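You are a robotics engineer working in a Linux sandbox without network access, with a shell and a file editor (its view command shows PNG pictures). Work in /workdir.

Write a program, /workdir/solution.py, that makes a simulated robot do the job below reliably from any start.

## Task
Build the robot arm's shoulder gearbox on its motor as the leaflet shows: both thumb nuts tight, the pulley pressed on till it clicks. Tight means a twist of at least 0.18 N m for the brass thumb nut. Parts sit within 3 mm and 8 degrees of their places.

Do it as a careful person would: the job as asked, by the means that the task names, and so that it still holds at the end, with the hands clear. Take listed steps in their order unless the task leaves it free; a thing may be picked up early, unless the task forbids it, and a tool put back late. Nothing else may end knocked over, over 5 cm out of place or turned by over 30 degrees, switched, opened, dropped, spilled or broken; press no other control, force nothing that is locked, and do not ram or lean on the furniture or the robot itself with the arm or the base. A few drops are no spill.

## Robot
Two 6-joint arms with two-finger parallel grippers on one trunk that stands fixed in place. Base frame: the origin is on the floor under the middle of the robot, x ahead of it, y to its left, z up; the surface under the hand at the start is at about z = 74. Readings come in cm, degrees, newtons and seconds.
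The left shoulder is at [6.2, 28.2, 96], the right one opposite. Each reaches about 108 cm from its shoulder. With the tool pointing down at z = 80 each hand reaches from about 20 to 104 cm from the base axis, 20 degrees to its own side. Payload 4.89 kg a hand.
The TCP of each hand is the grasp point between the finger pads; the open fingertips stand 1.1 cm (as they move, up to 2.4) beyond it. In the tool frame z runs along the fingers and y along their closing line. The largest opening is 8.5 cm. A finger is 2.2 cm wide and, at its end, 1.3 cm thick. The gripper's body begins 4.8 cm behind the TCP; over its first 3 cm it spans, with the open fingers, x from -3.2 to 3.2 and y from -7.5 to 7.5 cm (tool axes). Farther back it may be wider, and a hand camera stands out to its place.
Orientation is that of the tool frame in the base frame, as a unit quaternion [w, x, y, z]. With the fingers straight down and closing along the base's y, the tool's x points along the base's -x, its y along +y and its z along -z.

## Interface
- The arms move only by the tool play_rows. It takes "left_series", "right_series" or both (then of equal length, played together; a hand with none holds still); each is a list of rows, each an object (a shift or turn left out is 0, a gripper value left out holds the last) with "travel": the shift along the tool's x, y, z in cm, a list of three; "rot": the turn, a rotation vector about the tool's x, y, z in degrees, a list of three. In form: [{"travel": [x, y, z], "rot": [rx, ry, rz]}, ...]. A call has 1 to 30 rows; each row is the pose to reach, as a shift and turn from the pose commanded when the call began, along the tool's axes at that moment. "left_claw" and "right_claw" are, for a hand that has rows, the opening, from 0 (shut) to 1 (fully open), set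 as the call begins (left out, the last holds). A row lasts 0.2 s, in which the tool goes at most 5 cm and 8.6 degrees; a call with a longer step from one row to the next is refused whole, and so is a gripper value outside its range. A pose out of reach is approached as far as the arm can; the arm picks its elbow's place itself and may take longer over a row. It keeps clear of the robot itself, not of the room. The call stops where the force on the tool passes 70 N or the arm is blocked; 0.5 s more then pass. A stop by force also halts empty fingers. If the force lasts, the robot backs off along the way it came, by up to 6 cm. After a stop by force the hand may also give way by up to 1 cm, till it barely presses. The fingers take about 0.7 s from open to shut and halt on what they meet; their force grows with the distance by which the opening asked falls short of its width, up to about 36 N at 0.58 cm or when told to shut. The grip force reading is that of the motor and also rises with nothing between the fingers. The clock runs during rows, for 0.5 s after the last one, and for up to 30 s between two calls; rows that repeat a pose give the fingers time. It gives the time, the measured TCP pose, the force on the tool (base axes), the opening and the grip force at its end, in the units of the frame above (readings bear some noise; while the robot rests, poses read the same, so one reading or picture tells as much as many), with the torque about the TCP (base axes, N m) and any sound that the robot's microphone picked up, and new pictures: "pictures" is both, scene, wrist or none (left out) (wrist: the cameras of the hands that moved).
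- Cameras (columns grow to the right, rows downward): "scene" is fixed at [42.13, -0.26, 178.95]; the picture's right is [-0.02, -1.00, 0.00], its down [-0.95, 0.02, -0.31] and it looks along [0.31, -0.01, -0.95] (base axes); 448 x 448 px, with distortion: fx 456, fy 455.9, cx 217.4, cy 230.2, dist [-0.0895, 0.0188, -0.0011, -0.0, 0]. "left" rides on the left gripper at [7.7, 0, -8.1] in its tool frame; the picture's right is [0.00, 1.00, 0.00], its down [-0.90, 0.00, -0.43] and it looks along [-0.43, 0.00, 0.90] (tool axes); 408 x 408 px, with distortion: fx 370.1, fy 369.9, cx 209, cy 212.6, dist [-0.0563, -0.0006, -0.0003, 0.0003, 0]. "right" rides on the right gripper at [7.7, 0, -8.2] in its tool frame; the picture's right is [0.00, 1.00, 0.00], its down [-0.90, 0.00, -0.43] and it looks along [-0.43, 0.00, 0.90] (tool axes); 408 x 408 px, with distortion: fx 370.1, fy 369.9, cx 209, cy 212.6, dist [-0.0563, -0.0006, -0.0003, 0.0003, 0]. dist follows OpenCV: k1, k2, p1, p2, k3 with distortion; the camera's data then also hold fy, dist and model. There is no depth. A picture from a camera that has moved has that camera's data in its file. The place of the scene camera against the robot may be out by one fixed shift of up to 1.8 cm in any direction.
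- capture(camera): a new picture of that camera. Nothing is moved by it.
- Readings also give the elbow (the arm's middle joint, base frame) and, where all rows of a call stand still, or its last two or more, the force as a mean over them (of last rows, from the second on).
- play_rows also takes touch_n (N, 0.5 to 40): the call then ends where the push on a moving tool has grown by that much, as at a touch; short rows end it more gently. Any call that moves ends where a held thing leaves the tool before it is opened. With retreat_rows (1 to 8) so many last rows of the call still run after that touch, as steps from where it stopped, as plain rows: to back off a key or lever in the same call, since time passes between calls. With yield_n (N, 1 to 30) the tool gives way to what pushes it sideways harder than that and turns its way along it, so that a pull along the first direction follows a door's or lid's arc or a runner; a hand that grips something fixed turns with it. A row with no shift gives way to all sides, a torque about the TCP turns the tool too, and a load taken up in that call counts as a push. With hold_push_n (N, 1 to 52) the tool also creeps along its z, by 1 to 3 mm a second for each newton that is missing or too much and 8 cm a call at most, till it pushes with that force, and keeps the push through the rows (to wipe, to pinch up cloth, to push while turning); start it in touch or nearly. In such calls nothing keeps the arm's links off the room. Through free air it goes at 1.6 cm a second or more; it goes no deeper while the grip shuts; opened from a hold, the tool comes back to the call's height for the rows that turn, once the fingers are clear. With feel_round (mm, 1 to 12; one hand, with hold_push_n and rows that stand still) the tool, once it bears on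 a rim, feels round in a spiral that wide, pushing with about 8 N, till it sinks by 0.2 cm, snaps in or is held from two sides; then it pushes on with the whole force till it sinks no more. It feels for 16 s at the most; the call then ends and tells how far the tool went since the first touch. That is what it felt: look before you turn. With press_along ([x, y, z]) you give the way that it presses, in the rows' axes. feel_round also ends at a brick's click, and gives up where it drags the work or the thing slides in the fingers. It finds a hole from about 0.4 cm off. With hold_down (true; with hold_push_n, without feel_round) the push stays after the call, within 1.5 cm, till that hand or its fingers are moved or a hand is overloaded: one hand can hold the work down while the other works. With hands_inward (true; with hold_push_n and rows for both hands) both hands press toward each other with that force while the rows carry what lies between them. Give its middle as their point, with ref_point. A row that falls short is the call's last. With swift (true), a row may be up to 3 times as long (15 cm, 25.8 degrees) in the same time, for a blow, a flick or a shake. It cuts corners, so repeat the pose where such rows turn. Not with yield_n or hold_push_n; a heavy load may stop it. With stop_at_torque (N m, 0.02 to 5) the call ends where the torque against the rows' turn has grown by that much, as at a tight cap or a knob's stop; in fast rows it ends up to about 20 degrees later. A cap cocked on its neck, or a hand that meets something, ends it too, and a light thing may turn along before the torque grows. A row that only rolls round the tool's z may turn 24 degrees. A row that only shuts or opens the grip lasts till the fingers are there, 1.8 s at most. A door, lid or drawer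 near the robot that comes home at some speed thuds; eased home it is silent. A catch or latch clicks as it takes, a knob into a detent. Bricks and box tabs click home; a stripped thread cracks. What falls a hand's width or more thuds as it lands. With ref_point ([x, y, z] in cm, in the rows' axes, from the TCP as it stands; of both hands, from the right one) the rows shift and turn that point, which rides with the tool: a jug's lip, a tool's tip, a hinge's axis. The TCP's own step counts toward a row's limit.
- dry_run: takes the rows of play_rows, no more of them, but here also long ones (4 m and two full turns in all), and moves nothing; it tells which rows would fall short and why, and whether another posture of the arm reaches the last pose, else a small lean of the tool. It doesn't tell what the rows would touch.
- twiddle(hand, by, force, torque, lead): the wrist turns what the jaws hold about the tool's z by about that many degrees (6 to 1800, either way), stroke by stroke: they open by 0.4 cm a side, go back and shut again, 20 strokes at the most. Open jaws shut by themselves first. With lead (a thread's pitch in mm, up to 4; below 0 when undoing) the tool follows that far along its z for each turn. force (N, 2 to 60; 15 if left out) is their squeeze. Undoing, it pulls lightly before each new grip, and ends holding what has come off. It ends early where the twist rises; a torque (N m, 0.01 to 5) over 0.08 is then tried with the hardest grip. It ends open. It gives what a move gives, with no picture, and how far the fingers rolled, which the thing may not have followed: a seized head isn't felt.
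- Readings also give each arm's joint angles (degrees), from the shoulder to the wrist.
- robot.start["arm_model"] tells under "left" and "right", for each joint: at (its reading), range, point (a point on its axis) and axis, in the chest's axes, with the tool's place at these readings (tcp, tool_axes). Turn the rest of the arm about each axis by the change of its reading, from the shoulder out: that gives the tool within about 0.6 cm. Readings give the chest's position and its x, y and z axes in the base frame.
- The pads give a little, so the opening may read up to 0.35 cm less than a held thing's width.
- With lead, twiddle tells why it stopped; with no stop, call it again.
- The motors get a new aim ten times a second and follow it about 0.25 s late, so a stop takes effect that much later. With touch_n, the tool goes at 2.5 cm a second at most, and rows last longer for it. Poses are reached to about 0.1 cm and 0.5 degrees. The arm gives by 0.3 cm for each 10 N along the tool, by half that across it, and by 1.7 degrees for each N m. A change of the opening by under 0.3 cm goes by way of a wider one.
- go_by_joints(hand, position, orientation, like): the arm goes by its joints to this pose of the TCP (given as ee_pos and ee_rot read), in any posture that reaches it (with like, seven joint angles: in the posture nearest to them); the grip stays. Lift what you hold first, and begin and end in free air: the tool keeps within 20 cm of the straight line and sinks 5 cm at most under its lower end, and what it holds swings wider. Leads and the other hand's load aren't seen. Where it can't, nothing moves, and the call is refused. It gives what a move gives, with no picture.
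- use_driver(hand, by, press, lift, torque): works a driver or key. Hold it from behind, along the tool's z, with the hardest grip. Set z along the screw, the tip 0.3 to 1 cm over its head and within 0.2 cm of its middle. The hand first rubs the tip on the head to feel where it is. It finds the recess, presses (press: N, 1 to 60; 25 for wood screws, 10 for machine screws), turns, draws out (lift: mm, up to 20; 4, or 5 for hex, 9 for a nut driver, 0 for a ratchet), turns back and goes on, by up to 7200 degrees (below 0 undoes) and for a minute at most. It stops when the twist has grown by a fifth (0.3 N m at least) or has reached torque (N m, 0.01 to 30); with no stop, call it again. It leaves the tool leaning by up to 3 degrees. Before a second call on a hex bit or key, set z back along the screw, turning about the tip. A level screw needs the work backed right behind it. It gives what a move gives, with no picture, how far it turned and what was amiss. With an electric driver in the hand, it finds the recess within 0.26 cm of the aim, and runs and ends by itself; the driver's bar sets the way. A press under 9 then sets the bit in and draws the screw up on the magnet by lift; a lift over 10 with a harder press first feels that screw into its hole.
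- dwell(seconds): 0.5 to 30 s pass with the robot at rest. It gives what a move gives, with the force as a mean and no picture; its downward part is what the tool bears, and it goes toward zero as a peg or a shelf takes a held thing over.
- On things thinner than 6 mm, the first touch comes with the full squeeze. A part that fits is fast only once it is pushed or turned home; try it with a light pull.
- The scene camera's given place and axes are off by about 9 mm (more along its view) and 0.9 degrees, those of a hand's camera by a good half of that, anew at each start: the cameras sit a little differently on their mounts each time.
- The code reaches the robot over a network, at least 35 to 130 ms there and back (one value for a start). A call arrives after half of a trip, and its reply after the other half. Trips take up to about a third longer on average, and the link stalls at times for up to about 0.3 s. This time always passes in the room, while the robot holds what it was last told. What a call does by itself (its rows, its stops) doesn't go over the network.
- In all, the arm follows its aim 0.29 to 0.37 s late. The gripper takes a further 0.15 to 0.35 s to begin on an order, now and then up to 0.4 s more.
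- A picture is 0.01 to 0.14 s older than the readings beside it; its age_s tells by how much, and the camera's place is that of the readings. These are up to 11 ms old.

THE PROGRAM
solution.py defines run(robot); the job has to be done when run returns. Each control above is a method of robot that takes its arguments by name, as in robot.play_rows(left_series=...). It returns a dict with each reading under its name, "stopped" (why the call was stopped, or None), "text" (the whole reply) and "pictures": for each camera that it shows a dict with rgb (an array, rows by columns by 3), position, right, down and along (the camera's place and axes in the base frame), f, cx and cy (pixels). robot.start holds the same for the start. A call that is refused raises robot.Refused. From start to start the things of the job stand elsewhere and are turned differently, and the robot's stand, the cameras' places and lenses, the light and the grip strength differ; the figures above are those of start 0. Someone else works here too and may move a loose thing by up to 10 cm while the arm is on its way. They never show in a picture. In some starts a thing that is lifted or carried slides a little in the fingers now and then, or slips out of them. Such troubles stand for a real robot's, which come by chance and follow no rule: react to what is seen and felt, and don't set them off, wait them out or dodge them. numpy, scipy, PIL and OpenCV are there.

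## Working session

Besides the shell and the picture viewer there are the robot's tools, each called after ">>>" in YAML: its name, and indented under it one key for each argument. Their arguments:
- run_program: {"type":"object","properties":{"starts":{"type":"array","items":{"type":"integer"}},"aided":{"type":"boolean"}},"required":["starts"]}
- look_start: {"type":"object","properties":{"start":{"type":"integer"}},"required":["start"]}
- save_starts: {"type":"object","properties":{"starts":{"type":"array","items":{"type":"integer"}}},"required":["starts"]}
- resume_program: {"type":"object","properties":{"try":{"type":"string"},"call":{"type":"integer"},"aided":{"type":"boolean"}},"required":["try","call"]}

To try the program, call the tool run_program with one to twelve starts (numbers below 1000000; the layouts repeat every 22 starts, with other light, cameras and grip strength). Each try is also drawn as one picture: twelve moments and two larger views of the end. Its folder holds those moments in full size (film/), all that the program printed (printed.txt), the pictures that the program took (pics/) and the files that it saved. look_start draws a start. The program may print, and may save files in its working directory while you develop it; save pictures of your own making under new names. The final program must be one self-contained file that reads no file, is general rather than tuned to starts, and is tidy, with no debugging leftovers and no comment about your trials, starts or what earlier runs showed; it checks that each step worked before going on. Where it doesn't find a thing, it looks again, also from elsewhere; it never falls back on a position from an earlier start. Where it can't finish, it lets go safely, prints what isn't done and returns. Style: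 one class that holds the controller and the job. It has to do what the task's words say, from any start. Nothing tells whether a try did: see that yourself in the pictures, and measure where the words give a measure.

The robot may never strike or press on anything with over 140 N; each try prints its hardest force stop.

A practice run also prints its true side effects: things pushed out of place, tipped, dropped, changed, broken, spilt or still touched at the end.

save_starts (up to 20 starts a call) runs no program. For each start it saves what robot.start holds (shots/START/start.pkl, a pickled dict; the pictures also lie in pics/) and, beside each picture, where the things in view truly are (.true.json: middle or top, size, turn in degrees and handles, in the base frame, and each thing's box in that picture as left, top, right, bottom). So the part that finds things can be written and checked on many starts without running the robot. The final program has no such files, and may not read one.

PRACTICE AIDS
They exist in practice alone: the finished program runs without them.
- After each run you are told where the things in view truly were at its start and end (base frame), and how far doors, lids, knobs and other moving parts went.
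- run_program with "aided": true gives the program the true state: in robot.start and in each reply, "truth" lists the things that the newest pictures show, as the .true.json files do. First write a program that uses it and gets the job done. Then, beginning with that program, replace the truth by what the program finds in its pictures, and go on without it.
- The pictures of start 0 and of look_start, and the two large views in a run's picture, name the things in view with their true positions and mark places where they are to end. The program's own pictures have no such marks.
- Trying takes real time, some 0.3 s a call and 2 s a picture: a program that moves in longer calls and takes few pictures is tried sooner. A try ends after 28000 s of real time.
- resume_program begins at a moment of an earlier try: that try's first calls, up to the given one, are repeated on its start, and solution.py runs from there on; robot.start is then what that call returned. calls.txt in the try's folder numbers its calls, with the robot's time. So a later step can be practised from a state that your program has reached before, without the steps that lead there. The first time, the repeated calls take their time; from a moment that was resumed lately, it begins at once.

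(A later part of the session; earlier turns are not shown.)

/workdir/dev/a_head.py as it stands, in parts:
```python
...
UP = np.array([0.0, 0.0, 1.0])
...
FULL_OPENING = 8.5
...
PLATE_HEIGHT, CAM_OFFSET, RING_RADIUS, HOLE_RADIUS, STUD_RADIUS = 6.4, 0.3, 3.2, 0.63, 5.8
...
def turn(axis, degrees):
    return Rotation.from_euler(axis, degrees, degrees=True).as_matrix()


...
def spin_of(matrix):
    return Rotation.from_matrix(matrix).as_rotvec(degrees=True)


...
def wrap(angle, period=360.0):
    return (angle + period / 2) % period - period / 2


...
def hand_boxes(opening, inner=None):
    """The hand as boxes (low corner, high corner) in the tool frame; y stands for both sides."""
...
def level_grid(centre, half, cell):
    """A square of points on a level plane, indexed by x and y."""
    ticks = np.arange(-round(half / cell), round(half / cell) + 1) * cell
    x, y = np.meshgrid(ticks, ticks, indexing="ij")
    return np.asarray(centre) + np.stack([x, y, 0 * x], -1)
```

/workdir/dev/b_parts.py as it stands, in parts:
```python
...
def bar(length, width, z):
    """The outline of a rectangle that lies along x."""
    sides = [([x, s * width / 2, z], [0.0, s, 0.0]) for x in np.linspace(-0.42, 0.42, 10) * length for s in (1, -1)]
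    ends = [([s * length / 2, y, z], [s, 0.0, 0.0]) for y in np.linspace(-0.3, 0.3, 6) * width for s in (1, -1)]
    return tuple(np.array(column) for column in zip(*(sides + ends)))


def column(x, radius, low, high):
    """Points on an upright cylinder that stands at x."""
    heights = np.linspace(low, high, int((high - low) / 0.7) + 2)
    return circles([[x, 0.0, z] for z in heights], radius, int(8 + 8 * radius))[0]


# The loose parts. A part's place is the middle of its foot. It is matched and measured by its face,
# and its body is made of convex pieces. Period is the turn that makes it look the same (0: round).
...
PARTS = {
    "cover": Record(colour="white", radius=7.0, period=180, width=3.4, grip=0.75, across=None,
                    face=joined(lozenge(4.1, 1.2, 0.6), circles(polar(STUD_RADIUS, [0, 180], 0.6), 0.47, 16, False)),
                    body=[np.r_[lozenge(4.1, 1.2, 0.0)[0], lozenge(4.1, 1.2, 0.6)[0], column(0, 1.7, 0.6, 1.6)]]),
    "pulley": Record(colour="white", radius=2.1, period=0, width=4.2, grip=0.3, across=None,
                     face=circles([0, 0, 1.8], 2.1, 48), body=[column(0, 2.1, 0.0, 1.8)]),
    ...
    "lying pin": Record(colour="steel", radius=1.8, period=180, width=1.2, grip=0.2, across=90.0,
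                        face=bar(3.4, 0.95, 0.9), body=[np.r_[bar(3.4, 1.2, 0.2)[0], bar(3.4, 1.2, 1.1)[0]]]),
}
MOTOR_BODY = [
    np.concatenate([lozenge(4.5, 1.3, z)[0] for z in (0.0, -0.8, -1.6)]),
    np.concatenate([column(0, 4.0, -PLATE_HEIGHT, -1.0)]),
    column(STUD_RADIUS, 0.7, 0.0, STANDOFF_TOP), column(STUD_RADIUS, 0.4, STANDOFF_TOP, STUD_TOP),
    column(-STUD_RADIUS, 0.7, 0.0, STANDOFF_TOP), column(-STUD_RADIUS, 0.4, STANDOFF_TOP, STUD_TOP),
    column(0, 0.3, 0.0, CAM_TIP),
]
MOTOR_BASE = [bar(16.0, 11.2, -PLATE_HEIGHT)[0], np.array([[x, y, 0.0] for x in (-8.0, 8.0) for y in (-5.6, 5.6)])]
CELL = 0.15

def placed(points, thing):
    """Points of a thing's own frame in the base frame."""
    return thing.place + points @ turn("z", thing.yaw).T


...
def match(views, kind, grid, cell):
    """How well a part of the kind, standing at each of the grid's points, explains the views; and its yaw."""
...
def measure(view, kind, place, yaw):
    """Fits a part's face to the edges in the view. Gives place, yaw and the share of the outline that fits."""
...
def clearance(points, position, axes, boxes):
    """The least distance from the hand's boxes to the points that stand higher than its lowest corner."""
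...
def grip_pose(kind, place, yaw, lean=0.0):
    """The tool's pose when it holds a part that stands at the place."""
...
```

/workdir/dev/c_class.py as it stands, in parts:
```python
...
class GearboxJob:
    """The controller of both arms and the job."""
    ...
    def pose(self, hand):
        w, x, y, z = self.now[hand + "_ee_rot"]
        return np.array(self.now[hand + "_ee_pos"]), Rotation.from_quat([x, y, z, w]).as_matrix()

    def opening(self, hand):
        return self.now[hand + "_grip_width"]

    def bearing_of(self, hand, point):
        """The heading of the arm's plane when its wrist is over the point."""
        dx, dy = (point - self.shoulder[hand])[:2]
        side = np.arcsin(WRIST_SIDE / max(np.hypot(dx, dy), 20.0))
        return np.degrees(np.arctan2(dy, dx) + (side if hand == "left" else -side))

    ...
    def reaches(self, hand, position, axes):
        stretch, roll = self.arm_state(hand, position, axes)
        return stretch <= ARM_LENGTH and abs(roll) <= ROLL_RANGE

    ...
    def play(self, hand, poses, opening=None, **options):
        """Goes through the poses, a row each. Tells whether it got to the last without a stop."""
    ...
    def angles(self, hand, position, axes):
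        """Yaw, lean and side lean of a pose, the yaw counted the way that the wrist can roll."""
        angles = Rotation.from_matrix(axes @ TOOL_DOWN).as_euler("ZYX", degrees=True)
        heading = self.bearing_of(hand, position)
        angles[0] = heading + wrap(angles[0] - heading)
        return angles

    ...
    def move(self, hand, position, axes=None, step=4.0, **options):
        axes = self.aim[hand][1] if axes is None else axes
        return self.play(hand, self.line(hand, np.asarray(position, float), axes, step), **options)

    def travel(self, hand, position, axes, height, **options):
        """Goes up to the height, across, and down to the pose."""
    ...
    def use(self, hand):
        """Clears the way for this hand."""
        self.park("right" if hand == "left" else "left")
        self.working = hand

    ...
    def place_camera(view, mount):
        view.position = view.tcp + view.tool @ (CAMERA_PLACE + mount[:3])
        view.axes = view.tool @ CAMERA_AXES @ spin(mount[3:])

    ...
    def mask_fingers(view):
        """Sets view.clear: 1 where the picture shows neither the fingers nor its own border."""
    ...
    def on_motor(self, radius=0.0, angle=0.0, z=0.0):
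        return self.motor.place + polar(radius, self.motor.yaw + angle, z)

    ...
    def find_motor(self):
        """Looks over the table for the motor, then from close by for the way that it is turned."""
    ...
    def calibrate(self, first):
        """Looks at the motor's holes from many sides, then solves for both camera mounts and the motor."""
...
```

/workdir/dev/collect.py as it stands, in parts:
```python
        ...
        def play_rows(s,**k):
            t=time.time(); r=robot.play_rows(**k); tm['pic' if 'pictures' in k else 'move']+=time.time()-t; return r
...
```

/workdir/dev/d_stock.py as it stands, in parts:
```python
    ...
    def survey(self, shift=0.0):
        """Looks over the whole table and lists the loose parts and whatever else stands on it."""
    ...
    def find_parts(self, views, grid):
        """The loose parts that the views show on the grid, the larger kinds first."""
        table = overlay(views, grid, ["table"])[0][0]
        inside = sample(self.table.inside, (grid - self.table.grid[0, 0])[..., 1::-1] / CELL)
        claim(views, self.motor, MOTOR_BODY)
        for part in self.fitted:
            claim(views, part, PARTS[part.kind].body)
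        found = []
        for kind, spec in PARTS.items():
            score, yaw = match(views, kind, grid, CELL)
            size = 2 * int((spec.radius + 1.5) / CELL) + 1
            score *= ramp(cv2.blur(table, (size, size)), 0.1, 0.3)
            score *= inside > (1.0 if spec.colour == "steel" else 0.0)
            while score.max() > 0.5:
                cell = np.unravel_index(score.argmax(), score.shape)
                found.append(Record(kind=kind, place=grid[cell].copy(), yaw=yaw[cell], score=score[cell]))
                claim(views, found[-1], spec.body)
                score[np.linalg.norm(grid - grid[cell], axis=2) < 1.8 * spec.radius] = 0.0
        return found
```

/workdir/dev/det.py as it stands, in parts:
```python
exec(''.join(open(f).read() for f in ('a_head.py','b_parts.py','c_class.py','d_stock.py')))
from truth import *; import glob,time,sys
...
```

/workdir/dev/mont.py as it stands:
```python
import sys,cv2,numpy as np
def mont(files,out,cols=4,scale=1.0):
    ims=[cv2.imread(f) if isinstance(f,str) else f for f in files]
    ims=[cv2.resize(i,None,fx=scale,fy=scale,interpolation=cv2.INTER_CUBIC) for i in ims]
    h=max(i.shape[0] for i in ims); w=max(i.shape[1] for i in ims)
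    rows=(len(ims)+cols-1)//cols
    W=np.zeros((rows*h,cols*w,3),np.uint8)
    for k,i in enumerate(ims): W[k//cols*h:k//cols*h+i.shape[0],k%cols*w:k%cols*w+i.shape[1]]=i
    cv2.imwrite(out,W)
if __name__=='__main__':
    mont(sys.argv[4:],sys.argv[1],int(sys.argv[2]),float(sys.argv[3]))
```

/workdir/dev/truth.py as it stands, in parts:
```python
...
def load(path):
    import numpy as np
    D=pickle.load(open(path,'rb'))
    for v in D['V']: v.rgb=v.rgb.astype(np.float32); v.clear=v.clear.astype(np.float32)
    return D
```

View /tmp/m.png

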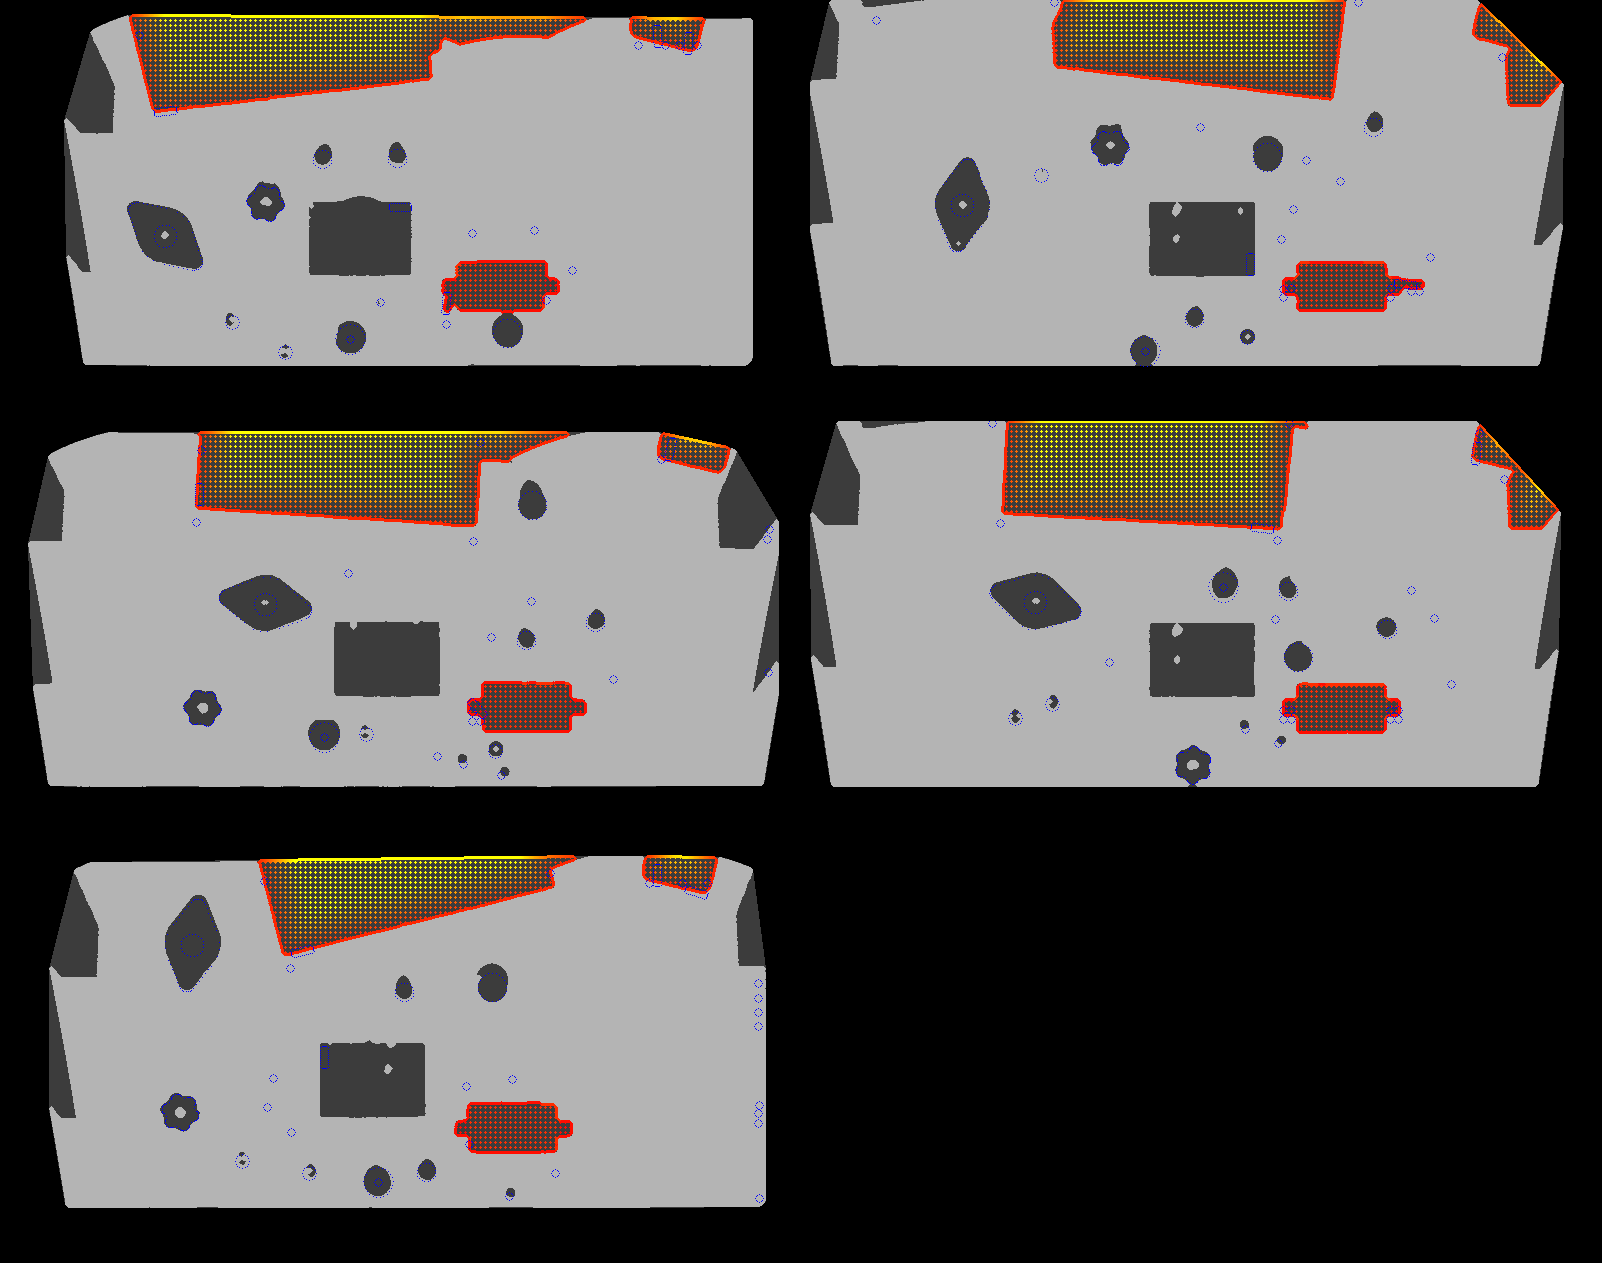

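```bash
cd /workdir/dev; python - <<'E'
s=open('b_parts.py').read()
s=s.replace('''    np.concatenate([column(0, 4.0, -PLATE_HEIGHT, -1.0)]),
''','''    column(0, 4.0, -PLATE_HEIGHT, -1.0), np.r_[bar(16.0, 11.2, -PLATE_HEIGHT)[0], bar(16.0, 11.2, 1.1 - PLATE_HEIGHT)[0]],
''')
s=s.replace('''MOTOR_BASE = [bar(16.0, 11.2, -PLATE_HEIGHT)[0], np.array([[x, y, 0.0] for x in (-8.0, 8.0) for y in (-5.6, 5.6)])]
''','')
s=s.replace("np.linspace(-0.42, 0.42, 10) * length","np.linspace(-0.42, 0.42, 10) * length")
s=s.replace("np.r_[bar(16.0, 11.2, -PLATE_HEIGHT)[0], bar(16.0, 11.2, 1.1 - PLATE_HEIGHT)[0]]","slab(16.0, 11.2, -PLATE_HEIGHT, 1.1 - PLATE_HEIGHT)")
s=s.replace("[np.r_[bar(3.4, 1.2, 0.2)[0], bar(3.4, 1.2, 1.1)[0]]]","[slab(3.4, 1.2, 0.2, 1.1)]")
s=s.replace('''# The loose parts.''','''def slab(length, width, low, high):
    """Points on the bottom and the top of a box that lies along x."""
    x, y = (np.linspace(-size / 2, size / 2, int(size / 0.7) + 2) for size in (length, width))
    return np.stack(np.meshgrid(x, y, [low, high]), -1).reshape(-1, 3)


# The loose parts.''')
open('b_parts.py','w').write(s)
s=open('d_stock.py').read()
s=s.replace("MOTOR_BASE","MOTOR_BODY")
s=s.replace("while score.max() > 0.5:","while score.max() > (0.8 if kind == 'pin' else 0.55 if kind == 'lying pin' else 0.5):")
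open('d_stock.py','w').write(s)
E
cat > e_job.py <<'E'

    def locate(self, hand, part, yaw, lean):
        """Looks at a part from over its grip. Tells whether it is there, and corrects its place."""
        spec = PARTS[part.kind]
        position, axes = grip_pose(part.kind, part.place, yaw, lean)
        position = position - axes[:, 2] * (self.table_z + 15.0 - position[2]) / -axes[2, 2] * np.cos(np.radians(lean))
        self.travel(hand, position, axes, self.cruise, opening=FULL_OPENING)
        view = self.look(hand)
        grid = level_grid(part.place, spec.radius + 3.0, 0.1)
        score, yaws = match([view], part.kind, grid, 0.1)
        score[np.linalg.norm(grid - part.place, axis=2) > 1.2] = 0.0
        cell = np.unravel_index(score.argmax(), score.shape)
        place, yaw, share = measure(view, part.kind, grid[cell], yaws[cell])
        print("locate", part.kind, part.place, score[cell], grid[cell], place, yaw, share)
        if score[cell] < 0.45:
            return False
        part.place, part.yaw = place, yaw
        return True

    # -------------------------------------------------------------- handling

    def obstacles(self, near, but=None):
        things = [(self.motor, MOTOR_BODY)] + [(p, PARTS[p.kind].body) for p in self.parts + self.fitted if p is not but]
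        points = np.concatenate([self.fixtures] + [placed(piece, thing) for thing, body in things for piece in body])
        return points[np.linalg.norm((points - near)[:, :2], axis=1) < 35.0]

    def best_grip(self, hand, kind, place, yaws, leans=(0.0,), but=None, gap=1.0):
        """The way to hold a part at this place that leaves the hand the most room, or None."""
        points, width = self.obstacles(place, but), PARTS[kind].width
        boxes, heading = hand_boxes(width + gap, width), self.bearing_of(hand, place)
        grips = []
        for lean in leans:
            for yaw in yaws:
                position, axes = grip_pose(kind, place, yaw, lean)
                if self.reaches(hand, position, axes) and self.reaches(hand, position + 3.0 * UP, axes):
                    room = clearance(points, position, axes, boxes)
                    cost = abs(wrap(yaw - heading)) / 600 + abs(lean) / 60 - min(room, 1.0)
                    grips.append(Record(hand=hand, yaw=yaw, lean=lean, room=room, cost=cost, opening=width + gap))
        return min((grip for grip in grips if grip.room > 0.1), key=lambda grip: grip.cost, default=None)

    def grip_for(self, hand, part, leans=(0.0,)):
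        spec = PARTS[part.kind]
        yaws = np.arange(0.0, 360.0, 10.0)
        if spec.across is not None:
            yaws = part.yaw + spec.across - 90.0 + np.arange(0.0, 360.0, spec.period)
        return self.best_grip(hand, part.kind, part.place, yaws, leans, part)

    def set_opening(self, hand, opening):
        self.play(hand, [self.aim[hand]], opening=opening)

    def pick(self, part, grip):
        """Takes a located part. Gives how it lies in the hand, or None."""
        hand, spec = grip.hand, PARTS[part.kind]
        position, axes = grip_pose(part.kind, part.place, grip.yaw, grip.lean)
        top = np.concatenate(spec.body)[:, 2].max()
        above = position + (top - spec.grip + 0.6) * UP
        self.move(hand, np.r_[above[:2], self.aim[hand][0][2]], axes, opening=grip.opening)
        self.move(hand, above, axes, step=2.5)
        if not self.move(hand, position, axes, step=0.4, touch_n=4.0):
            print("touched", self.now["stopped"], self.pose(hand)[0] - position)
            self.move(hand, above + 4.0 * UP)
            return None
        self.set_opening(hand, 0.0)
        tcp, axes = self.pose(hand)
        offset = axes.T @ (part.place - tcp)
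        print("gripped", part.kind, self.opening(hand), self.now[hand + "_grasp_force"], offset, self.now[hand + "_force"], spin_of(axes @ self.aim[hand][1].T))
        self.held = Record(kind=part.kind, offset=offset * [1.0, 0.0, 1.0], frame=axes.T @ turn("z", part.yaw), width=self.opening(hand))
        self.parts.remove(part)
        self.move(hand, position + 2.0 * UP, step=1.0)
        return self.held

    def holding(self, place, yaw):
        """The tool's pose in which the held part stands upright at the place, turned by the yaw."""
        axes = turn("z", yaw) @ self.held.frame.T
        return place - axes @ self.held.offset, axes

    def foot(self, hand):
        """Where the held part's foot is."""
        position, axes = self.pose(hand)
        return position + axes @ self.held.offset

    def carry(self, hand, place, yaw, above):
        """Brings the held part over its seat, with the turn that leaves the hand the most room."""
        spec = PARTS[self.held.kind]
        relative = self.angles(hand, *self.holding(place, 0.0))[0]
        yaws = yaw + relative + np.arange(0.0, 360.0, spec.period or 10.0)
        grip = self.best_grip(hand, self.held.kind, place, yaws, gap=0.6)
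        print("seat grip", grip)
        yaw = grip.yaw - relative
        self.travel(hand, *self.holding(place + above * UP, yaw), self.cruise)
        return yaw
E
cat > harness.py <<'E'


import pickle, time, builtins, traceback, os
class Spy:
    def __init__(s, robot, n=0):
        s.r=robot; s.start=robot.start; s.n=n; s.Refused=robot.Refused; s.verbose=False
    def __getattr__(s, name):
        f=getattr(s.r,name)
        def call(**k):
            r=f(**k); s.n+=1
            odd={a:b for a,b in k.items() if not a.endswith('_series') and a!='pictures'}
            h='left' if 'left_series' in k or k.get('hand')=='left' else 'right'
            if s.verbose or r.get('stopped') or name!='play_rows' or any(a in k for a in ('hold_push_n','touch_n')):
                t=r.get('text','')
                extra=[l for l in t.split('\n') if not l.split(':')[0].strip().startswith(('time','left_','right_','chest'))]
                print('   #%d t=%.1f %s %s %s pos=%s F=%s T=%s w=%s |'%(s.n,r.get('time',0),name,h[0],odd,r.get(h+'_ee_pos'),r.get(h+'_force'),r.get(h+'_ft_torque'),r.get(h+'_grip_width')),' '.join(extra)[:400])
            return r
        return call
def setup(robot, state=None):
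    out=open('out.txt','w')
    def pr(*a): builtins.print(*[round(float(x),3) if isinstance(x,(float,np.floating)) else x for x in a],file=out,flush=True)
    globals()['print']=pr
    np.set_printoptions(precision=3,suppress=True,linewidth=200)
    if state is None:
        j=GearboxJob(Spy(robot))
    else:
        S=pickle.load(open(state,'rb')); j=GearboxJob.__new__(GearboxJob); j.__dict__.update(S['d']); j.robot=Spy(robot,S['n']); j.now=robot.start
    j.V=[]
    look=j.look
    def look2(h):
        v=look(h); v.n=j.robot.n; j.V.append(v); return v
    j.look=look2
    return j
def save(j,name):
    print('== saved',name,'at call',j.robot.n,'t',j.now['time'])
    pickle.dump(dict(n=j.robot.n,d={k:v for k,v in j.__dict__.items() if k not in ('robot','now','V') and not callable(v)}),open(name+'.pkl','wb'))
def finish(j):
    V=[]
    for v in j.V:
        j.place_camera(v,j.mount[v.hand]); j.mask_fingers(v)
        V.append(Record(**{k:x for k,x in v.__dict__.items() if k not in ('masks','shades','unclaimed')})); V[-1].rgb=v.rgb.astype(np.uint8); V[-1].clear=v.clear.astype(np.uint8)
    pickle.dump(dict(V=V,motor=j.motor,mount=j.mount),open('log.pkl','wb'))
def run(robot):
    j=setup(robot,STATE)
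    try: experiment(j)
    except Exception: print(traceback.format_exc())
    finally: finish(j)
E
cat > build.sh <<'E'
#!/bin/bash
cd /workdir/dev; cat a_head.py b_parts.py c_class.py d_stock.py e_job.py harness.py $1 > ../solution.py; python -m py_compile ../solution.py && echo built
E
chmod +x build.sh
cat > x1.py <<'E'
STATE=None
def experiment(j):
    print(os.getcwd(), os.path.exists('/workdir/dev/x1.py'))
    h=j.find_motor(); j.calibrate(h); j.survey(); save(j,'s0')
    for p in j.parts: print(p)
    h='left'; j.use(h)
    part=[p for p in j.parts if p.kind=='bearing'][0]
    g=j.grip_for(h,part); print(g)
    j.locate(h,part,g.yaw,g.lean); j.pick(part,g); j.look(h)
    seat=j.on_motor(CAM_OFFSET)
    yaw=j.carry(h,seat,0,2.4); j.look(h); save(j,'s1')
    j.robot.verbose=True
    for k in range(3):
        ok=j.move(h,*j.holding(seat-0.3*UP,yaw),step=0.2,touch_n=4.0); print(ok,j.foot(h)-seat)
    j.look(h)
E
./build.sh x1.py
```

```text
built
```

>>> run_program:
  starts: [0]

```text
start 0: the program ran to its end; ended at 130 s after 77 calls; force stops 0; side effects: none; picture: runs/010_start0/film.png
truly, at the start (base frame, cm): steel bearing middle [95.7, 7.8, 74.6], turned 27.0 degrees; steel bearing middle [71.4, 14.0, 74.6], turned -114.0 degrees; orange lobed disc middle [84.0, -4.2, 74.6], turned 109.0 degrees; steel ring pin middle [72.8, 19.0, 75.7], turned -64.0 degrees; steel ring pin middle [84.5, -14.3, 75.7], turned 155.0 degrees; steel ring pin middle [82.1, 24.3, 75.7], turned 122.0 degrees; steel ring pin middle [89.9, 9.6, 75.7], turned 145.0 degrees; steel ring pin middle [88.6, 23.8, 75.7], turned 51.0 degrees; steel ring pin middle [66.1, -14.5, 75.7], turned -22.0 degrees; steel ring pin middle [65.7, 11.6, 75.7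], turned -71.0 degrees; teal output rotor middle [76.8, 45.8, 76.8], turned 6.0 degrees; white gearbox cover middle [97.1, 36.3, 74.8], turned 15.0 degrees; brass thumb nut middle [64.9, -20.8, 74.7], turned 109.0 degrees; brass thumb nut middle [68.7, 6.2, 74.7], turned -94.0 degrees; white timing pulley middle [93.4, -11.1, 74.9], turned -168.0 degrees; shoulder motor middle [81.0, 10.0, 79.3], turned -90.0 degrees
truly, at the end (base frame, cm): steel bearing middle [95.7, 7.8, 74.6], turned 27.0 degrees; steel bearing middle [71.4, 14.0, 74.6], turned -114.0 degrees; orange lobed disc middle [84.0, -4.2, 74.6], turned 109.0 degrees; steel ring pin middle [72.8, 19.0, 75.7], turned -64.0 degrees; steel ring pin middle [84.5, -14.3, 75.7], turned 155.0 degrees; steel ring pin middle [82.1, 24.3, 75.7], turned 122.0 degrees; steel ring pin middle [89.9, 9.6, 75.7], turned 145.0 degrees; steel ring pin middle [88.6, 23.8, 75.7], turned 51.0 degrees; steel ring pin middle [66.1, -14.5, 75.7], turned -22.0 degrees; steel ring pin middle [65.7, 11.6, 75.7], turned -71.0 degrees; teal output rotor middle [76.8, 45.8, 76.8], turned 6.0 degrees; white gearbox cover middle [97.1, 36.3, 74.8], turned 15.0 degrees; brass thumb nut middle [64.9, -20.8, 74.7], turned 109.0 degrees; brass thumb nut middle [68.7, 6.2, 74.7], turned -94.0 degrees; white timing pulley middle [93.4, -11.1, 74.9], turned -168.0 degrees; shoulder motor middle [81.0, 10.0, 79.3], turned -90.0 degrees
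```

```bash
cd /workdir; cat runs/010_start0/out.txt; ls runs/010_start0
```

```text
/workdir/runs/010_start0 True
spot 1.0 [81.2   9.44 80.4 ]
plate 0.25 [81.44 10.08 80.4 ] 14.0
shine [ 49.  46.  66.  53.  55. 121.  59.] [ 14.  65. 117. 168. 220. 271. 323.]
== saved s0 at call 77 t 129.7
namespace(kind='cover', place=array([97.054, 36.293, 73.994]), yaw=np.float64(16.0), score=np.float32(0.9507063))
namespace(kind='pulley', place=array([ 93.454, -11.107,  73.994]), yaw=np.float64(0.0), score=np.float32(0.9915678))
namespace(kind='disc', place=array([84.004, -4.357, 73.994]), yaw=np.float64(20.0), score=np.float32(0.7036085))
namespace(kind='rotor', place=array([76.654, 45.743, 73.994]), yaw=np.float64(0.0), score=np.float32(0.92318636))
namespace(kind='nut', place=array([68.704,  6.143, 73.994]), yaw=np.float64(0.0), score=np.float32(0.8974023))
namespace(kind='nut', place=array([ 64.954, -20.857,  73.994]), yaw=np.float64(0.0), score=np.float32(0.864335))
namespace(kind='bearing', place=array([95.704,  7.793, 73.994]), yaw=np.float64(0.0), score=np.float32(0.8926717))
namespace(kind='bearing', place=array([71.404, 14.093, 73.994]), yaw=np.float64(0.0), score=np.float32(0.88415724))
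namespace(kind='pin', place=array([88.654, 23.843, 73.994]), yaw=np.float64(0.0), score=np.float32(0.9918693))
namespace(kind='pin', place=array([82.054, 24.293, 73.994]), yaw=np.float64(0.0), score=np.float32(0.9892787))
namespace(kind='pin', place=array([ 66.004, -14.557,  73.994]), yaw=np.float64(0.0), score=np.float32(0.9891071))
namespace(kind='pin', place=array([72.754, 18.893, 73.994]), yaw=np.float64(0.0), score=np.float32(0.98869383))
namespace(kind='pin', place=array([89.854,  9.593, 73.994]), yaw=np.float64(0.0), score=np.float32(0.9879956))
namespace(kind='pin', place=array([ 84.454, -14.407,  73.994]), yaw=np.float64(0.0), score=np.float32(0.98476154))
namespace(kind='pin', place=array([65.704, 11.543, 73.994]), yaw=np.float64(0.0), score=np.float32(0.98384726))
None
Traceback (most recent call last):
  File "solution.py", line 818, in run
    try: experiment(j)
         ~~~~~~~~~~^^^
  File "solution.py", line 829, in experiment
    j.locate(h,part,g.yaw,g.lean); j.pick(part,g); j.look(h)
                    ^^^^^
AttributeError: 'NoneType' object has no attribute 'yaw'

calls.txt
film
film.png
log.pkl
out.txt
pics
printed.txt
s0.pkl
solution.py
```

```bash
cd /workdir/dev; cat > x1.py <<'E'
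STATE='/workdir/runs/010_start0/s0.pkl'
def experiment(j):
    h='left'; j.use(h)
    part=[p for p in j.parts if p.kind=='bearing'][1]
    g=j.grip_for(h,part); print(g)
    j.locate(h,part,g.yaw,g.lean); j.pick(part,g); j.look(h)
    seat=j.on_motor(CAM_OFFSET)
    yaw=j.carry(h,seat,0,2.4); j.look(h); save(j,'s1')
    j.robot.verbose=True
    for k in range(3):
        ok=j.move(h,*j.holding(seat-0.3*UP,yaw),step=0.2,touch_n=4.0); print(ok,j.foot(h)-seat)
    j.look(h)
E
./build.sh x1.py
```

```text
built
```

>>> resume_program:
  try: "010_start0"
  call: 77

```text
start 0: the program ran to its end; ended at 137 s after 7 calls; force stops 0; side effects: gb bearing1 is still touched; picture: runs/011_start0/film.png
truly, at the start (base frame, cm): steel bearing middle [95.7, 7.8, 74.6], turned 27.0 degrees; steel bearing middle [71.4, 14.0, 74.6], turned -114.0 degrees; orange lobed disc middle [84.0, -4.2, 74.6], turned 109.0 degrees; steel ring pin middle [72.8, 19.0, 75.7], turned -64.0 degrees; steel ring pin middle [84.5, -14.3, 75.7], turned 155.0 degrees; steel ring pin middle [82.1, 24.3, 75.7], turned 122.0 degrees; steel ring pin middle [89.9, 9.6, 75.7], turned 145.0 degrees; steel ring pin middle [88.6, 23.8, 75.7], turned 51.0 degrees; steel ring pin middle [66.1, -14.5, 75.7], turned -22.0 degrees; steel ring pin middle [65.7, 11.6, 75.7], turned -71.0 degrees; teal output rotor middle [76.8, 45.8, 76.8], turned 6.0 degrees; white gearbox cover middle [97.1, 36.3, 74.8], turned 15.0 degrees; brass thumb nut middle [64.9, -20.8, 74.7], turned 109.0 degrees; brass thumb nut middle [68.7, 6.2, 74.7], turned -94.0 degrees; white timing pulley middle [93.4, -11.1, 74.9], turned -168.0 degrees; shoulder motor middle [81.0, 10.0, 79.3], turned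 -90.0 degrees
truly, at the end (base frame, cm): steel bearing middle [95.7, 7.8, 74.6], turned 27.0 degrees; steel bearing middle [71.4, 14.1, 74.7], turned -114.0 degrees; orange lobed disc middle [84.0, -4.2, 74.6], turned 109.0 degrees; steel ring pin middle [72.8, 19.0, 75.7], turned -64.0 degrees; steel ring pin middle [84.5, -14.3, 75.7], turned 155.0 degrees; steel ring pin middle [82.1, 24.3, 75.7], turned 122.0 degrees; steel ring pin middle [89.9, 9.6, 75.7], turned 145.0 degrees; steel ring pin middle [88.6, 23.8, 75.7], turned 51.0 degrees; steel ring pin middle [66.1, -14.5, 75.7], turned -22.0 degrees; steel ring pin middle [65.7, 11.6, 75.7], turned -71.0 degrees; teal output rotor middle [76.8, 45.8, 76.8], turned 6.0 degrees; white gearbox cover middle [97.1, 36.3, 74.8], turned 15.0 degrees; brass thumb nut middle [64.9, -20.8, 74.7], turned 109.0 degrees; brass thumb nut middle [68.7, 6.2, 74.7], turned -94.0 degrees; white timing pulley middle [93.4, -11.1, 74.9], turned -168.0 degrees; shoulder motor middle [81.0, 10.0, 79.3], turned -90.0 degrees
```

```bash
cd /workdir; cat runs/011_start0/out.txt; ls runs/011_start0/pics
```

```text
namespace(hand='left', yaw=np.float64(350.0), lean=0.0, room=np.float64(1.1511363636363594), cost=np.float64(-0.9962612382003189), opening=3.0)
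locate bearing [71.404 14.093 73.994] 0.962 [71.304 14.093 73.994] [71.318 14.065 73.994] -0.0 0.972
   #83 t=136.0 play_rows l {'touch_n': 4.0} pos=[71.37, 14.13, 76.98] F=[0.2, -0.6, 0.0] T=[-0.03, 0.01, 0.0] w=3.03 | left joints allow a turn about the tool's z of: [170.0, -170.0]
gripped bearing 1.9 35.6 [ 0.046 -0.074  2.986] [-0.7, 0.1, 0.3] [-0.007 -0.086 -0.074]
Traceback (most recent call last):
  File "solution.py", line 818, in run
    try: experiment(j)
         ~~~~~~~~~~^^^
  File "solution.py", line 826, in experiment
    j.locate(h,part,g.yaw,g.lean); j.pick(part,g); j.look(h)
                                   ~~~~~~^^^^^^^^
  File "solution.py", line 750, in pick
    self.parts.remove(part)
    ~~~~~~~~~~~~~~~~~^^^^^^
ValueError: The truth value of an array with more than one element is ambiguous. Use a.any() or a.all()

098_left.json
098_left.png
101_left.json
101_left.png
```

```bash
cd /workdir/dev; sed -i 's/self.parts.remove(part)/self.parts = [other for other in self.parts if other is not part]/' e_job.py; ./build.sh x1.py
```

```text
built
```

>>> resume_program:
  try: "010_start0"
  call: 77

```text
start 0: the program ran to its end; ended at 151 s after 17 calls; force stops 0; side effects: gb bearing1 is still touched; picture: runs/012_start0/film.png
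truly, at the start (base frame, cm): steel bearing middle [95.7, 7.8, 74.6], turned 27.0 degrees; steel bearing middle [71.4, 14.0, 74.6], turned -114.0 degrees; orange lobed disc middle [84.0, -4.2, 74.6], turned 109.0 degrees; steel ring pin middle [72.8, 19.0, 75.7], turned -64.0 degrees; steel ring pin middle [84.5, -14.3, 75.7], turned 155.0 degrees; steel ring pin middle [82.1, 24.3, 75.7], turned 122.0 degrees; steel ring pin middle [89.9, 9.6, 75.7], turned 145.0 degrees; steel ring pin middle [88.6, 23.8, 75.7], turned 51.0 degrees; steel ring pin middle [66.1, -14.5, 75.7], turned -22.0 degrees; steel ring pin middle [65.7, 11.6, 75.7], turned -71.0 degrees; teal output rotor middle [76.8, 45.8, 76.8], turned 6.0 degrees; white gearbox cover middle [97.1, 36.3, 74.8], turned 15.0 degrees; brass thumb nut middle [64.9, -20.8, 74.7], turned 109.0 degrees; brass thumb nut middle [68.7, 6.2, 74.7], turned -94.0 degrees; white timing pulley middle [93.4, -11.1, 74.9], turned -168.0 degrees; shoulder motor middle [81.0, 10.0, 79.3], turned -90.0 degrees
truly, at the end (base frame, cm): steel bearing middle [95.7, 7.8, 74.6], turned 27.0 degrees; steel bearing middle [81.0, 9.7, 82.2], turned 166.0 degrees; orange lobed disc middle [84.0, -4.2, 74.6], turned 109.0 degrees; steel ring pin middle [72.8, 19.0, 75.7], turned -64.0 degrees; steel ring pin middle [84.5, -14.3, 75.7], turned 155.0 degrees; steel ring pin middle [89.9, 9.6, 75.7], turned 145.0 degrees; steel ring pin middle [66.1, -14.5, 75.7], turned -22.0 degrees; steel ring pin middle [65.7, 11.6, 75.7], turned -71.0 degrees; white gearbox cover middle [97.1, 36.3, 74.8], turned 15.0 degrees; brass thumb nut middle [64.9, -20.8, 74.7], turned 109.0 degrees; brass thumb nut middle [68.7, 6.2, 74.7], turned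 -94.0 degrees; white timing pulley middle [93.4, -11.1, 74.9], turned -168.0 degrees; shoulder motor middle [81.0, 10.0, 79.3], turned -90.0 degrees; leaflet middle [113.2, 6.7, 87.3], turned -88.0 degrees
```

```bash
cd /workdir; cat runs/012_start0/out.txt; ls runs/012_start0/pics; python dev/mont.py /tmp/m.png 2 1.6 $(ls runs/012_start0/pics/*.png | tail -4)
```

```text
namespace(hand='left', yaw=np.float64(350.0), lean=0.0, room=np.float64(1.1511363636363594), cost=np.float64(-0.9962612382003189), opening=3.0)
locate bearing [71.404 14.093 73.994] 0.958 [71.304 13.993 73.994] [71.319 14.051 73.994] 0.0 0.944
   #83 t=136.0 play_rows l {'touch_n': 4.0} pos=[71.35, 14.1, 76.97] F=[-0.8, 0.3, 0.1] T=[0.01, -0.01, 0.02] w=3.01 | left joints allow a turn about the tool's z of: [170.0, -170.0]
gripped bearing 1.91 36.1 [ 0.029 -0.054  2.986] [-0.1, -0.6, 0.4] [-0.007 -0.086  0.098]
seat grip namespace(hand='left', yaw=np.float64(270.13001831901124), lean=0.0, room=np.float64(0.71309071574224), cost=np.float64(-0.5864082101983787), opening=2.6)
== saved s1 at call 90 t 145.8
   #91 t=147.7 play_rows l {'touch_n': 4.0} pos=[80.98, 9.67, 85.07] F=[-0.4, 0.6, -0.4] T=[0.06, -0.01, 0.0] w=1.91 | left joints allow a turn about the tool's z of: [90.0, -250.0] stopped in row 6 (left hand): the force on the tool changed by as much as was asked; the commanded pose now lies on the row's line, as far along as the tool got
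False [-0.032  0.018  1.69 ]
   #92 t=149.2 play_rows l {'touch_n': 4.0} pos=[81.04, 9.73, 84.46] F=[0.0, 0.8, -0.6] T=[-0.01, -0.01, -0.04] w=1.91 | left joints allow a turn about the tool's z of: [90.0, -250.0] stopped in row 5 (left hand): the force on the tool changed by as much as was asked; the commanded pose now lies on the row's line, as far along as the tool got
False [0.028 0.053 1.08 ]
   #93 t=150.4 play_rows l {'touch_n': 4.0} pos=[81.01, 9.71, 84.47] F=[0.1, 1.5, 0.5] T=[0.06, 0.01, 0.0] w=1.91 | left joints allow a turn about the tool's z of: [90.0, -250.0] stopped in row 3 (left hand): the force on the tool changed by as much as was asked; the commanded pose now lies on the row's line, as far along as the tool got
False [-0.002  0.033  1.09 ]
   #94 t=151.3 play_rows l {} pos=[81.01, 9.7, 84.48] F=[0.2, 0.4, 0.2] T=[-0.01, 0.02, -0.02] w=1.91 | left joints allow a turn about the tool's z of: [90.0, -250.0]
099_left.json
099_left.png
102_left.json
102_left.png
109_left.json
109_left.png
114_left.json
114_left.png
118_left.json
118_left.png
```

View /tmp/m.png

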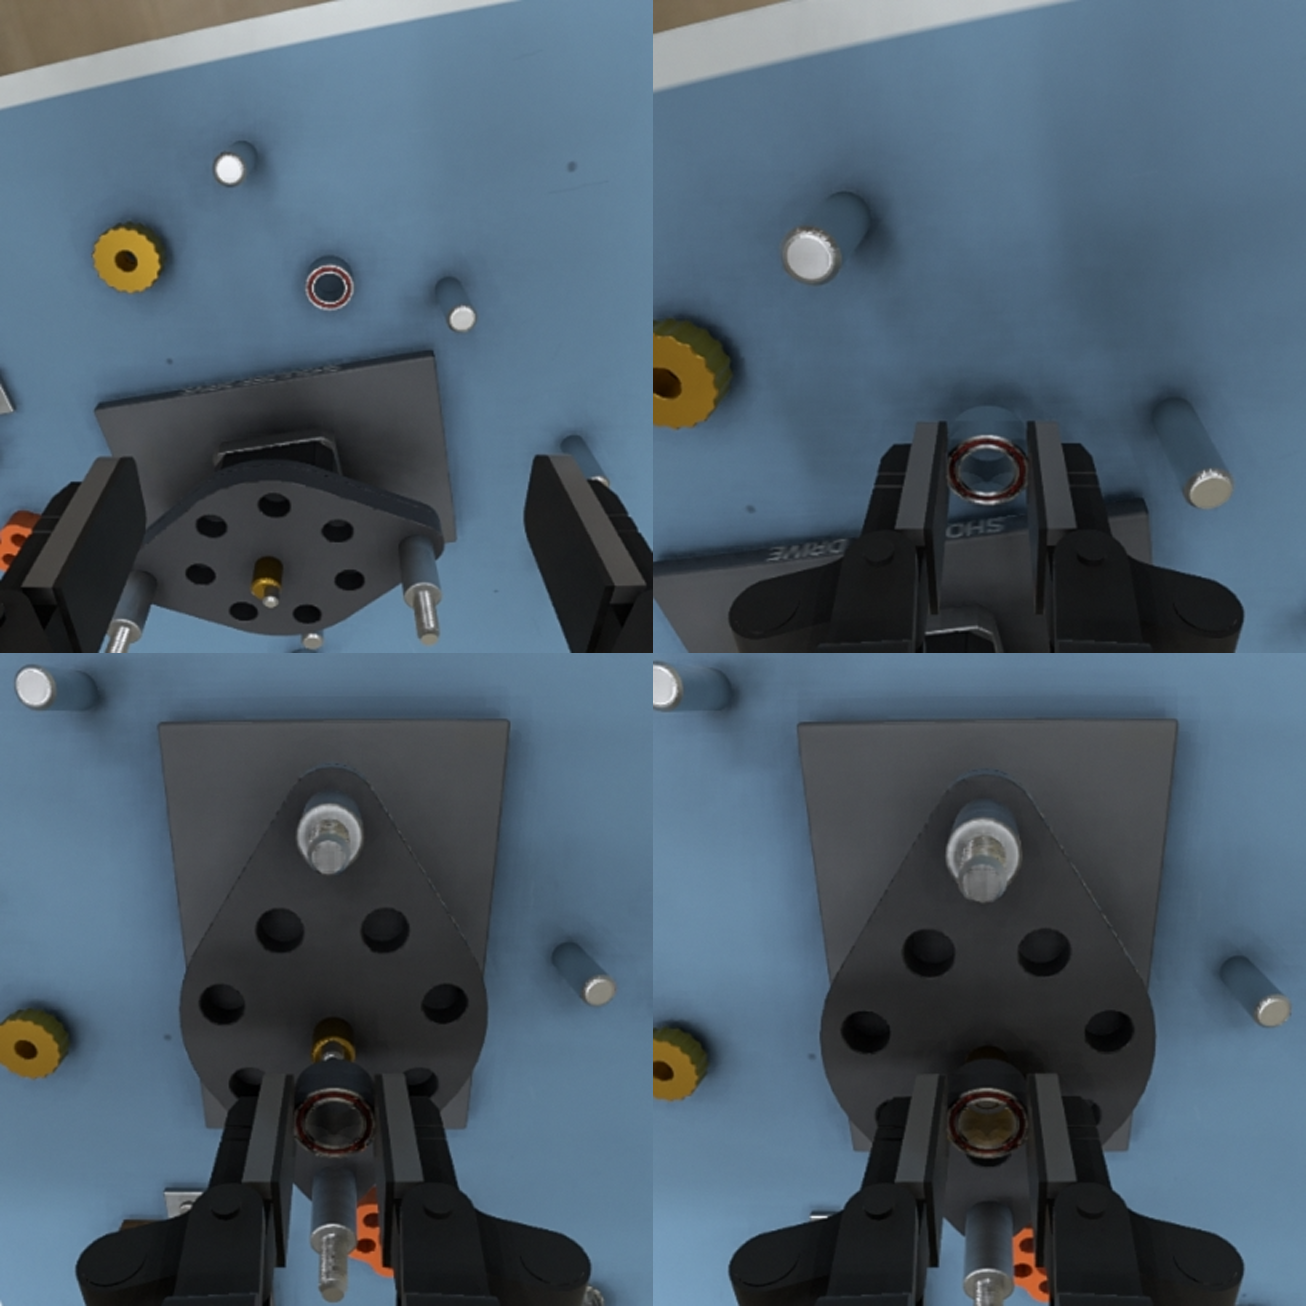

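```bash
cd /workdir/dev; cat > x2.py <<'E'
STATE='/workdir/runs/012_start0/s1.pkl'
def experiment(j):
    h='left'
    seat=j.on_motor(CAM_OFFSET)
    yaw=Rotation.from_matrix(j.aim[h][1]@j.held.frame).as_euler('ZYX',degrees=True)[0]
    j.robot.verbose=True
    j.move(h,*j.holding(j.on_motor(0.15,0,1.5),yaw),step=0.3,touch_n=4.0); print(j.foot(h)-seat)
    for t in (4,10,16):
        ok=j.move(h,*j.holding(seat-0.3*UP,yaw),step=0.2,touch_n=t); print(ok,j.foot(h)-seat)
    r=j.robot.play_rows(left_series=[{}]*3,hold_push_n=15,feel_round=3); j.now=r; print(j.foot(h)-seat); print(r['text']); print([k for k in r])
    j.look(h)
    j.aim[h]=j.pose(h)
    j.set_opening(h,3.0); j.move(h,j.aim[h][0]+4*UP); j.look(h)
E
./build.sh x2.py
```

```text
built
```

>>> resume_program:
  try: "012_start0"
  call: 90

```text
start 0: the program ran to its end; ended at 161 s after 9 calls; force stops 0; side effects: none; picture: runs/013_start0/film.png
truly, at the start (base frame, cm): steel bearing middle [95.7, 7.8, 74.6], turned 27.0 degrees; steel bearing middle [71.4, 14.0, 74.6], turned -114.0 degrees; orange lobed disc middle [84.0, -4.2, 74.6], turned 109.0 degrees; steel ring pin middle [72.8, 19.0, 75.7], turned -64.0 degrees; steel ring pin middle [84.5, -14.3, 75.7], turned 155.0 degrees; steel ring pin middle [82.1, 24.3, 75.7], turned 122.0 degrees; steel ring pin middle [89.9, 9.6, 75.7], turned 145.0 degrees; steel ring pin middle [88.6, 23.8, 75.7], turned 51.0 degrees; steel ring pin middle [66.1, -14.5, 75.7], turned -22.0 degrees; steel ring pin middle [65.7, 11.6, 75.7], turned -71.0 degrees; teal output rotor middle [76.8, 45.8, 76.8], turned 6.0 degrees; white gearbox cover middle [97.1, 36.3, 74.8], turned 15.0 degrees; brass thumb nut middle [64.9, -20.8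, 74.7], turned 109.0 degrees; brass thumb nut middle [68.7, 6.2, 74.7], turned -94.0 degrees; white timing pulley middle [93.4, -11.1, 74.9], turned -168.0 degrees; shoulder motor middle [81.0, 10.0, 79.3], turned -90.0 degrees
truly, at the end (base frame, cm): steel bearing middle [95.7, 7.8, 74.6], turned 27.0 degrees; steel bearing middle [81.0, 9.8, 81.0], turned 166.0 degrees; orange lobed disc middle [84.0, -4.2, 74.6], turned 109.0 degrees; steel ring pin middle [72.8, 19.0, 75.7], turned -64.0 degrees; steel ring pin middle [84.5, -14.3, 75.7], turned 155.0 degrees; steel ring pin middle [89.9, 9.6, 75.7], turned 145.0 degrees; steel ring pin middle [66.1, -14.5, 75.7], turned -22.0 degrees; steel ring pin middle [65.7, 11.6, 75.7], turned -71.0 degrees; white gearbox cover middle [97.1, 36.3, 74.8], turned 15.0 degrees; brass thumb nut middle [64.9, -20.8, 74.7], turned 109.0 degrees; brass thumb nut middle [68.7, 6.2, 74.7], turned -94.0 degrees; white timing pulley middle [93.4, -11.1, 74.9], turned -168.0 degrees; shoulder motor middle [81.0, 10.0, 79.3], turned -90.0 degrees; leaflet middle [113.2, 6.7, 87.3], turned -88.0 degrees
```

```bash
cd /workdir; cat runs/013_start0/out.txt;  python dev/mont.py /tmp/m.png 2 1.3 $(ls runs/013_start0/pics/*.png | tail -2)
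```

```text
   #91 t=147.3 play_rows l {'touch_n': 4.0} pos=[80.96, 9.67, 84.83] F=[-0.3, 1.1, 0.5] T=[0.04, -0.01, 0.0] w=1.94 | left joints allow a turn about the tool's z of: [90.0, -250.0]
[-0.056  0.014  1.45 ]
   #92 t=150.0 play_rows l {'touch_n': 4} pos=[80.98, 9.73, 83.36] F=[0.5, 0.3, 0.3] T=[-0.03, 0.01, 0.02] w=1.94 | left joints allow a turn about the tool's z of: [90.0, -250.0] stopped in row 10 (left hand): the force on the tool changed by as much as was asked; the commanded pose now lies on the row's line, as far along as the tool got
False [-0.032  0.07  -0.02 ]
   #93 t=151.1 play_rows l {'touch_n': 10} pos=[80.98, 9.74, 83.36] F=[-0.8, 1.2, 5.5] T=[0.07, 0.02, 0.0] w=1.94 | left joints allow a turn about the tool's z of: [90.0, -250.0]
True [-0.023  0.071 -0.02 ]
   #94 t=151.9 play_rows l {'touch_n': 16} pos=[80.98, 9.74, 83.36] F=[-0.9, 1.8, 5.5] T=[0.05, 0.04, 0.0] w=1.94 | left joints allow a turn about the tool's z of: [90.0, -250.0]
True [-0.023  0.063 -0.02 ]
   #95 t=157.4 play_rows l {'hold_push_n': 15, 'feel_round': 3} pos=[80.96, 9.83, 83.35] F=[0.3, -0.1, 1.1] T=[0.02, 0.0, 0.01] w=1.94 | left joints allow a turn about the tool's z of: [90.0, -250.0] the left tool went since the first touch: [-0.04, 0.06, 0.0] stopped in row 3 (left hand): it sank and bears again, or is held from two sides; the commanded pose is now the measured one
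[-0.014  0.132 -0.03 ]
time: 157.4
left_ee_pos: [80.96, 9.83, 83.35]
left_ee_rot: [0.008, 0.708, 0.707, -0.001]
left_force: [0.3, -0.1, 1.1]
left_mean force: [0.57, 0.84, 7.63]
left_ft_torque: [0.02, 0.0, 0.01]
left_grip_width: 1.94
left_grasp_force: 36.4
left_joint angles: [13.6, 52.4, 0.0, 59.2, 112.4, 89.5, -76.5]
left_elbow: [38.6, 33.34, 121.95]
right_ee_pos: [52.22, -55.78, 100.14]
right_ee_rot: [0.002, -0.001, 1.0, -0.002]
right_force: [0.3, -0.7, 0.1]
right_mean force: [0.06, -0.03, -0.18]
right_ft_torque: [-0.02, -0.01, -0.03]
right_grip_width: 8.54
right_grasp_force: 0.0
right_joint angles: [-32.7, -0.5, 0.0, 111.7, 111.6, 90.1, -32.8]
right_elbow: [6.02, -41.13, 138.57]
left joints allow a turn about the tool's z of: [90.0, -250.0]
the left tool went since the first touch: [-0.04, 0.06, 0.0]
chest position: [-0.02, 0.0, 95.99]
chest axes: [[1.0, 0.0, 0.0001], [0.0, 1.0, 0.0], [-0.0001, 0.0, 1.0]]
stopped in row 3 (left hand): it sank and bears again, or is held from two sides; the commanded pose is now the measured one
['stopped', 'text', 'time', 'left_ee_pos', 'left_ee_rot', 'left_force', 'left_mean force', 'left_ft_torque', 'left_grip_width', 'left_grasp_force', 'left_joint angles', 'left_elbow', 'right_ee_pos', 'right_ee_rot', 'right_force', 'right_mean force', 'right_ft_torque', 'right_grip_width', 'right_grasp_force', 'right_joint angles', 'right_elbow', "left joints allow a turn about the tool's z of", 'the left tool went since the first touch', 'chest position', 'chest axes', 'stopped in row 3 (left hand)', 'pictures']
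   #96 t=158.3 play_rows l {} pos=[80.96, 9.83, 83.35] F=[0.6, 0.5, 0.3] T=[-0.03, 0.0, 0.0] w=1.94 | left joints allow a turn about the tool's z of: [90.0, -250.0]
   #97 t=159.6 play_rows l {'left_claw': 0.35294117647058826} pos=[80.96, 9.83, 83.35] F=[0.4, 0.5, 0.1] T=[-0.01, 0.02, 0.02] w=3.03 | left joints allow a turn about the tool's z of: [90.0, -250.0]
   #98 t=160.4 play_rows l {} pos=[81.3, 10.01, 87.37] F=[0.0, 0.4, -0.6] T=[0.02, 0.0, 0.02] w=3.03 | left joints allow a turn about the tool's z of: [90.0, -250.0]
   #99 t=161.3 play_rows l {} pos=[81.3, 9.99, 87.36] F=[0.1, -0.7, -0.4] T=[-0.03, 0.01, -0.01] w=3.03 | left joints allow a turn about the tool's z of: [90.0, -250.0]
```

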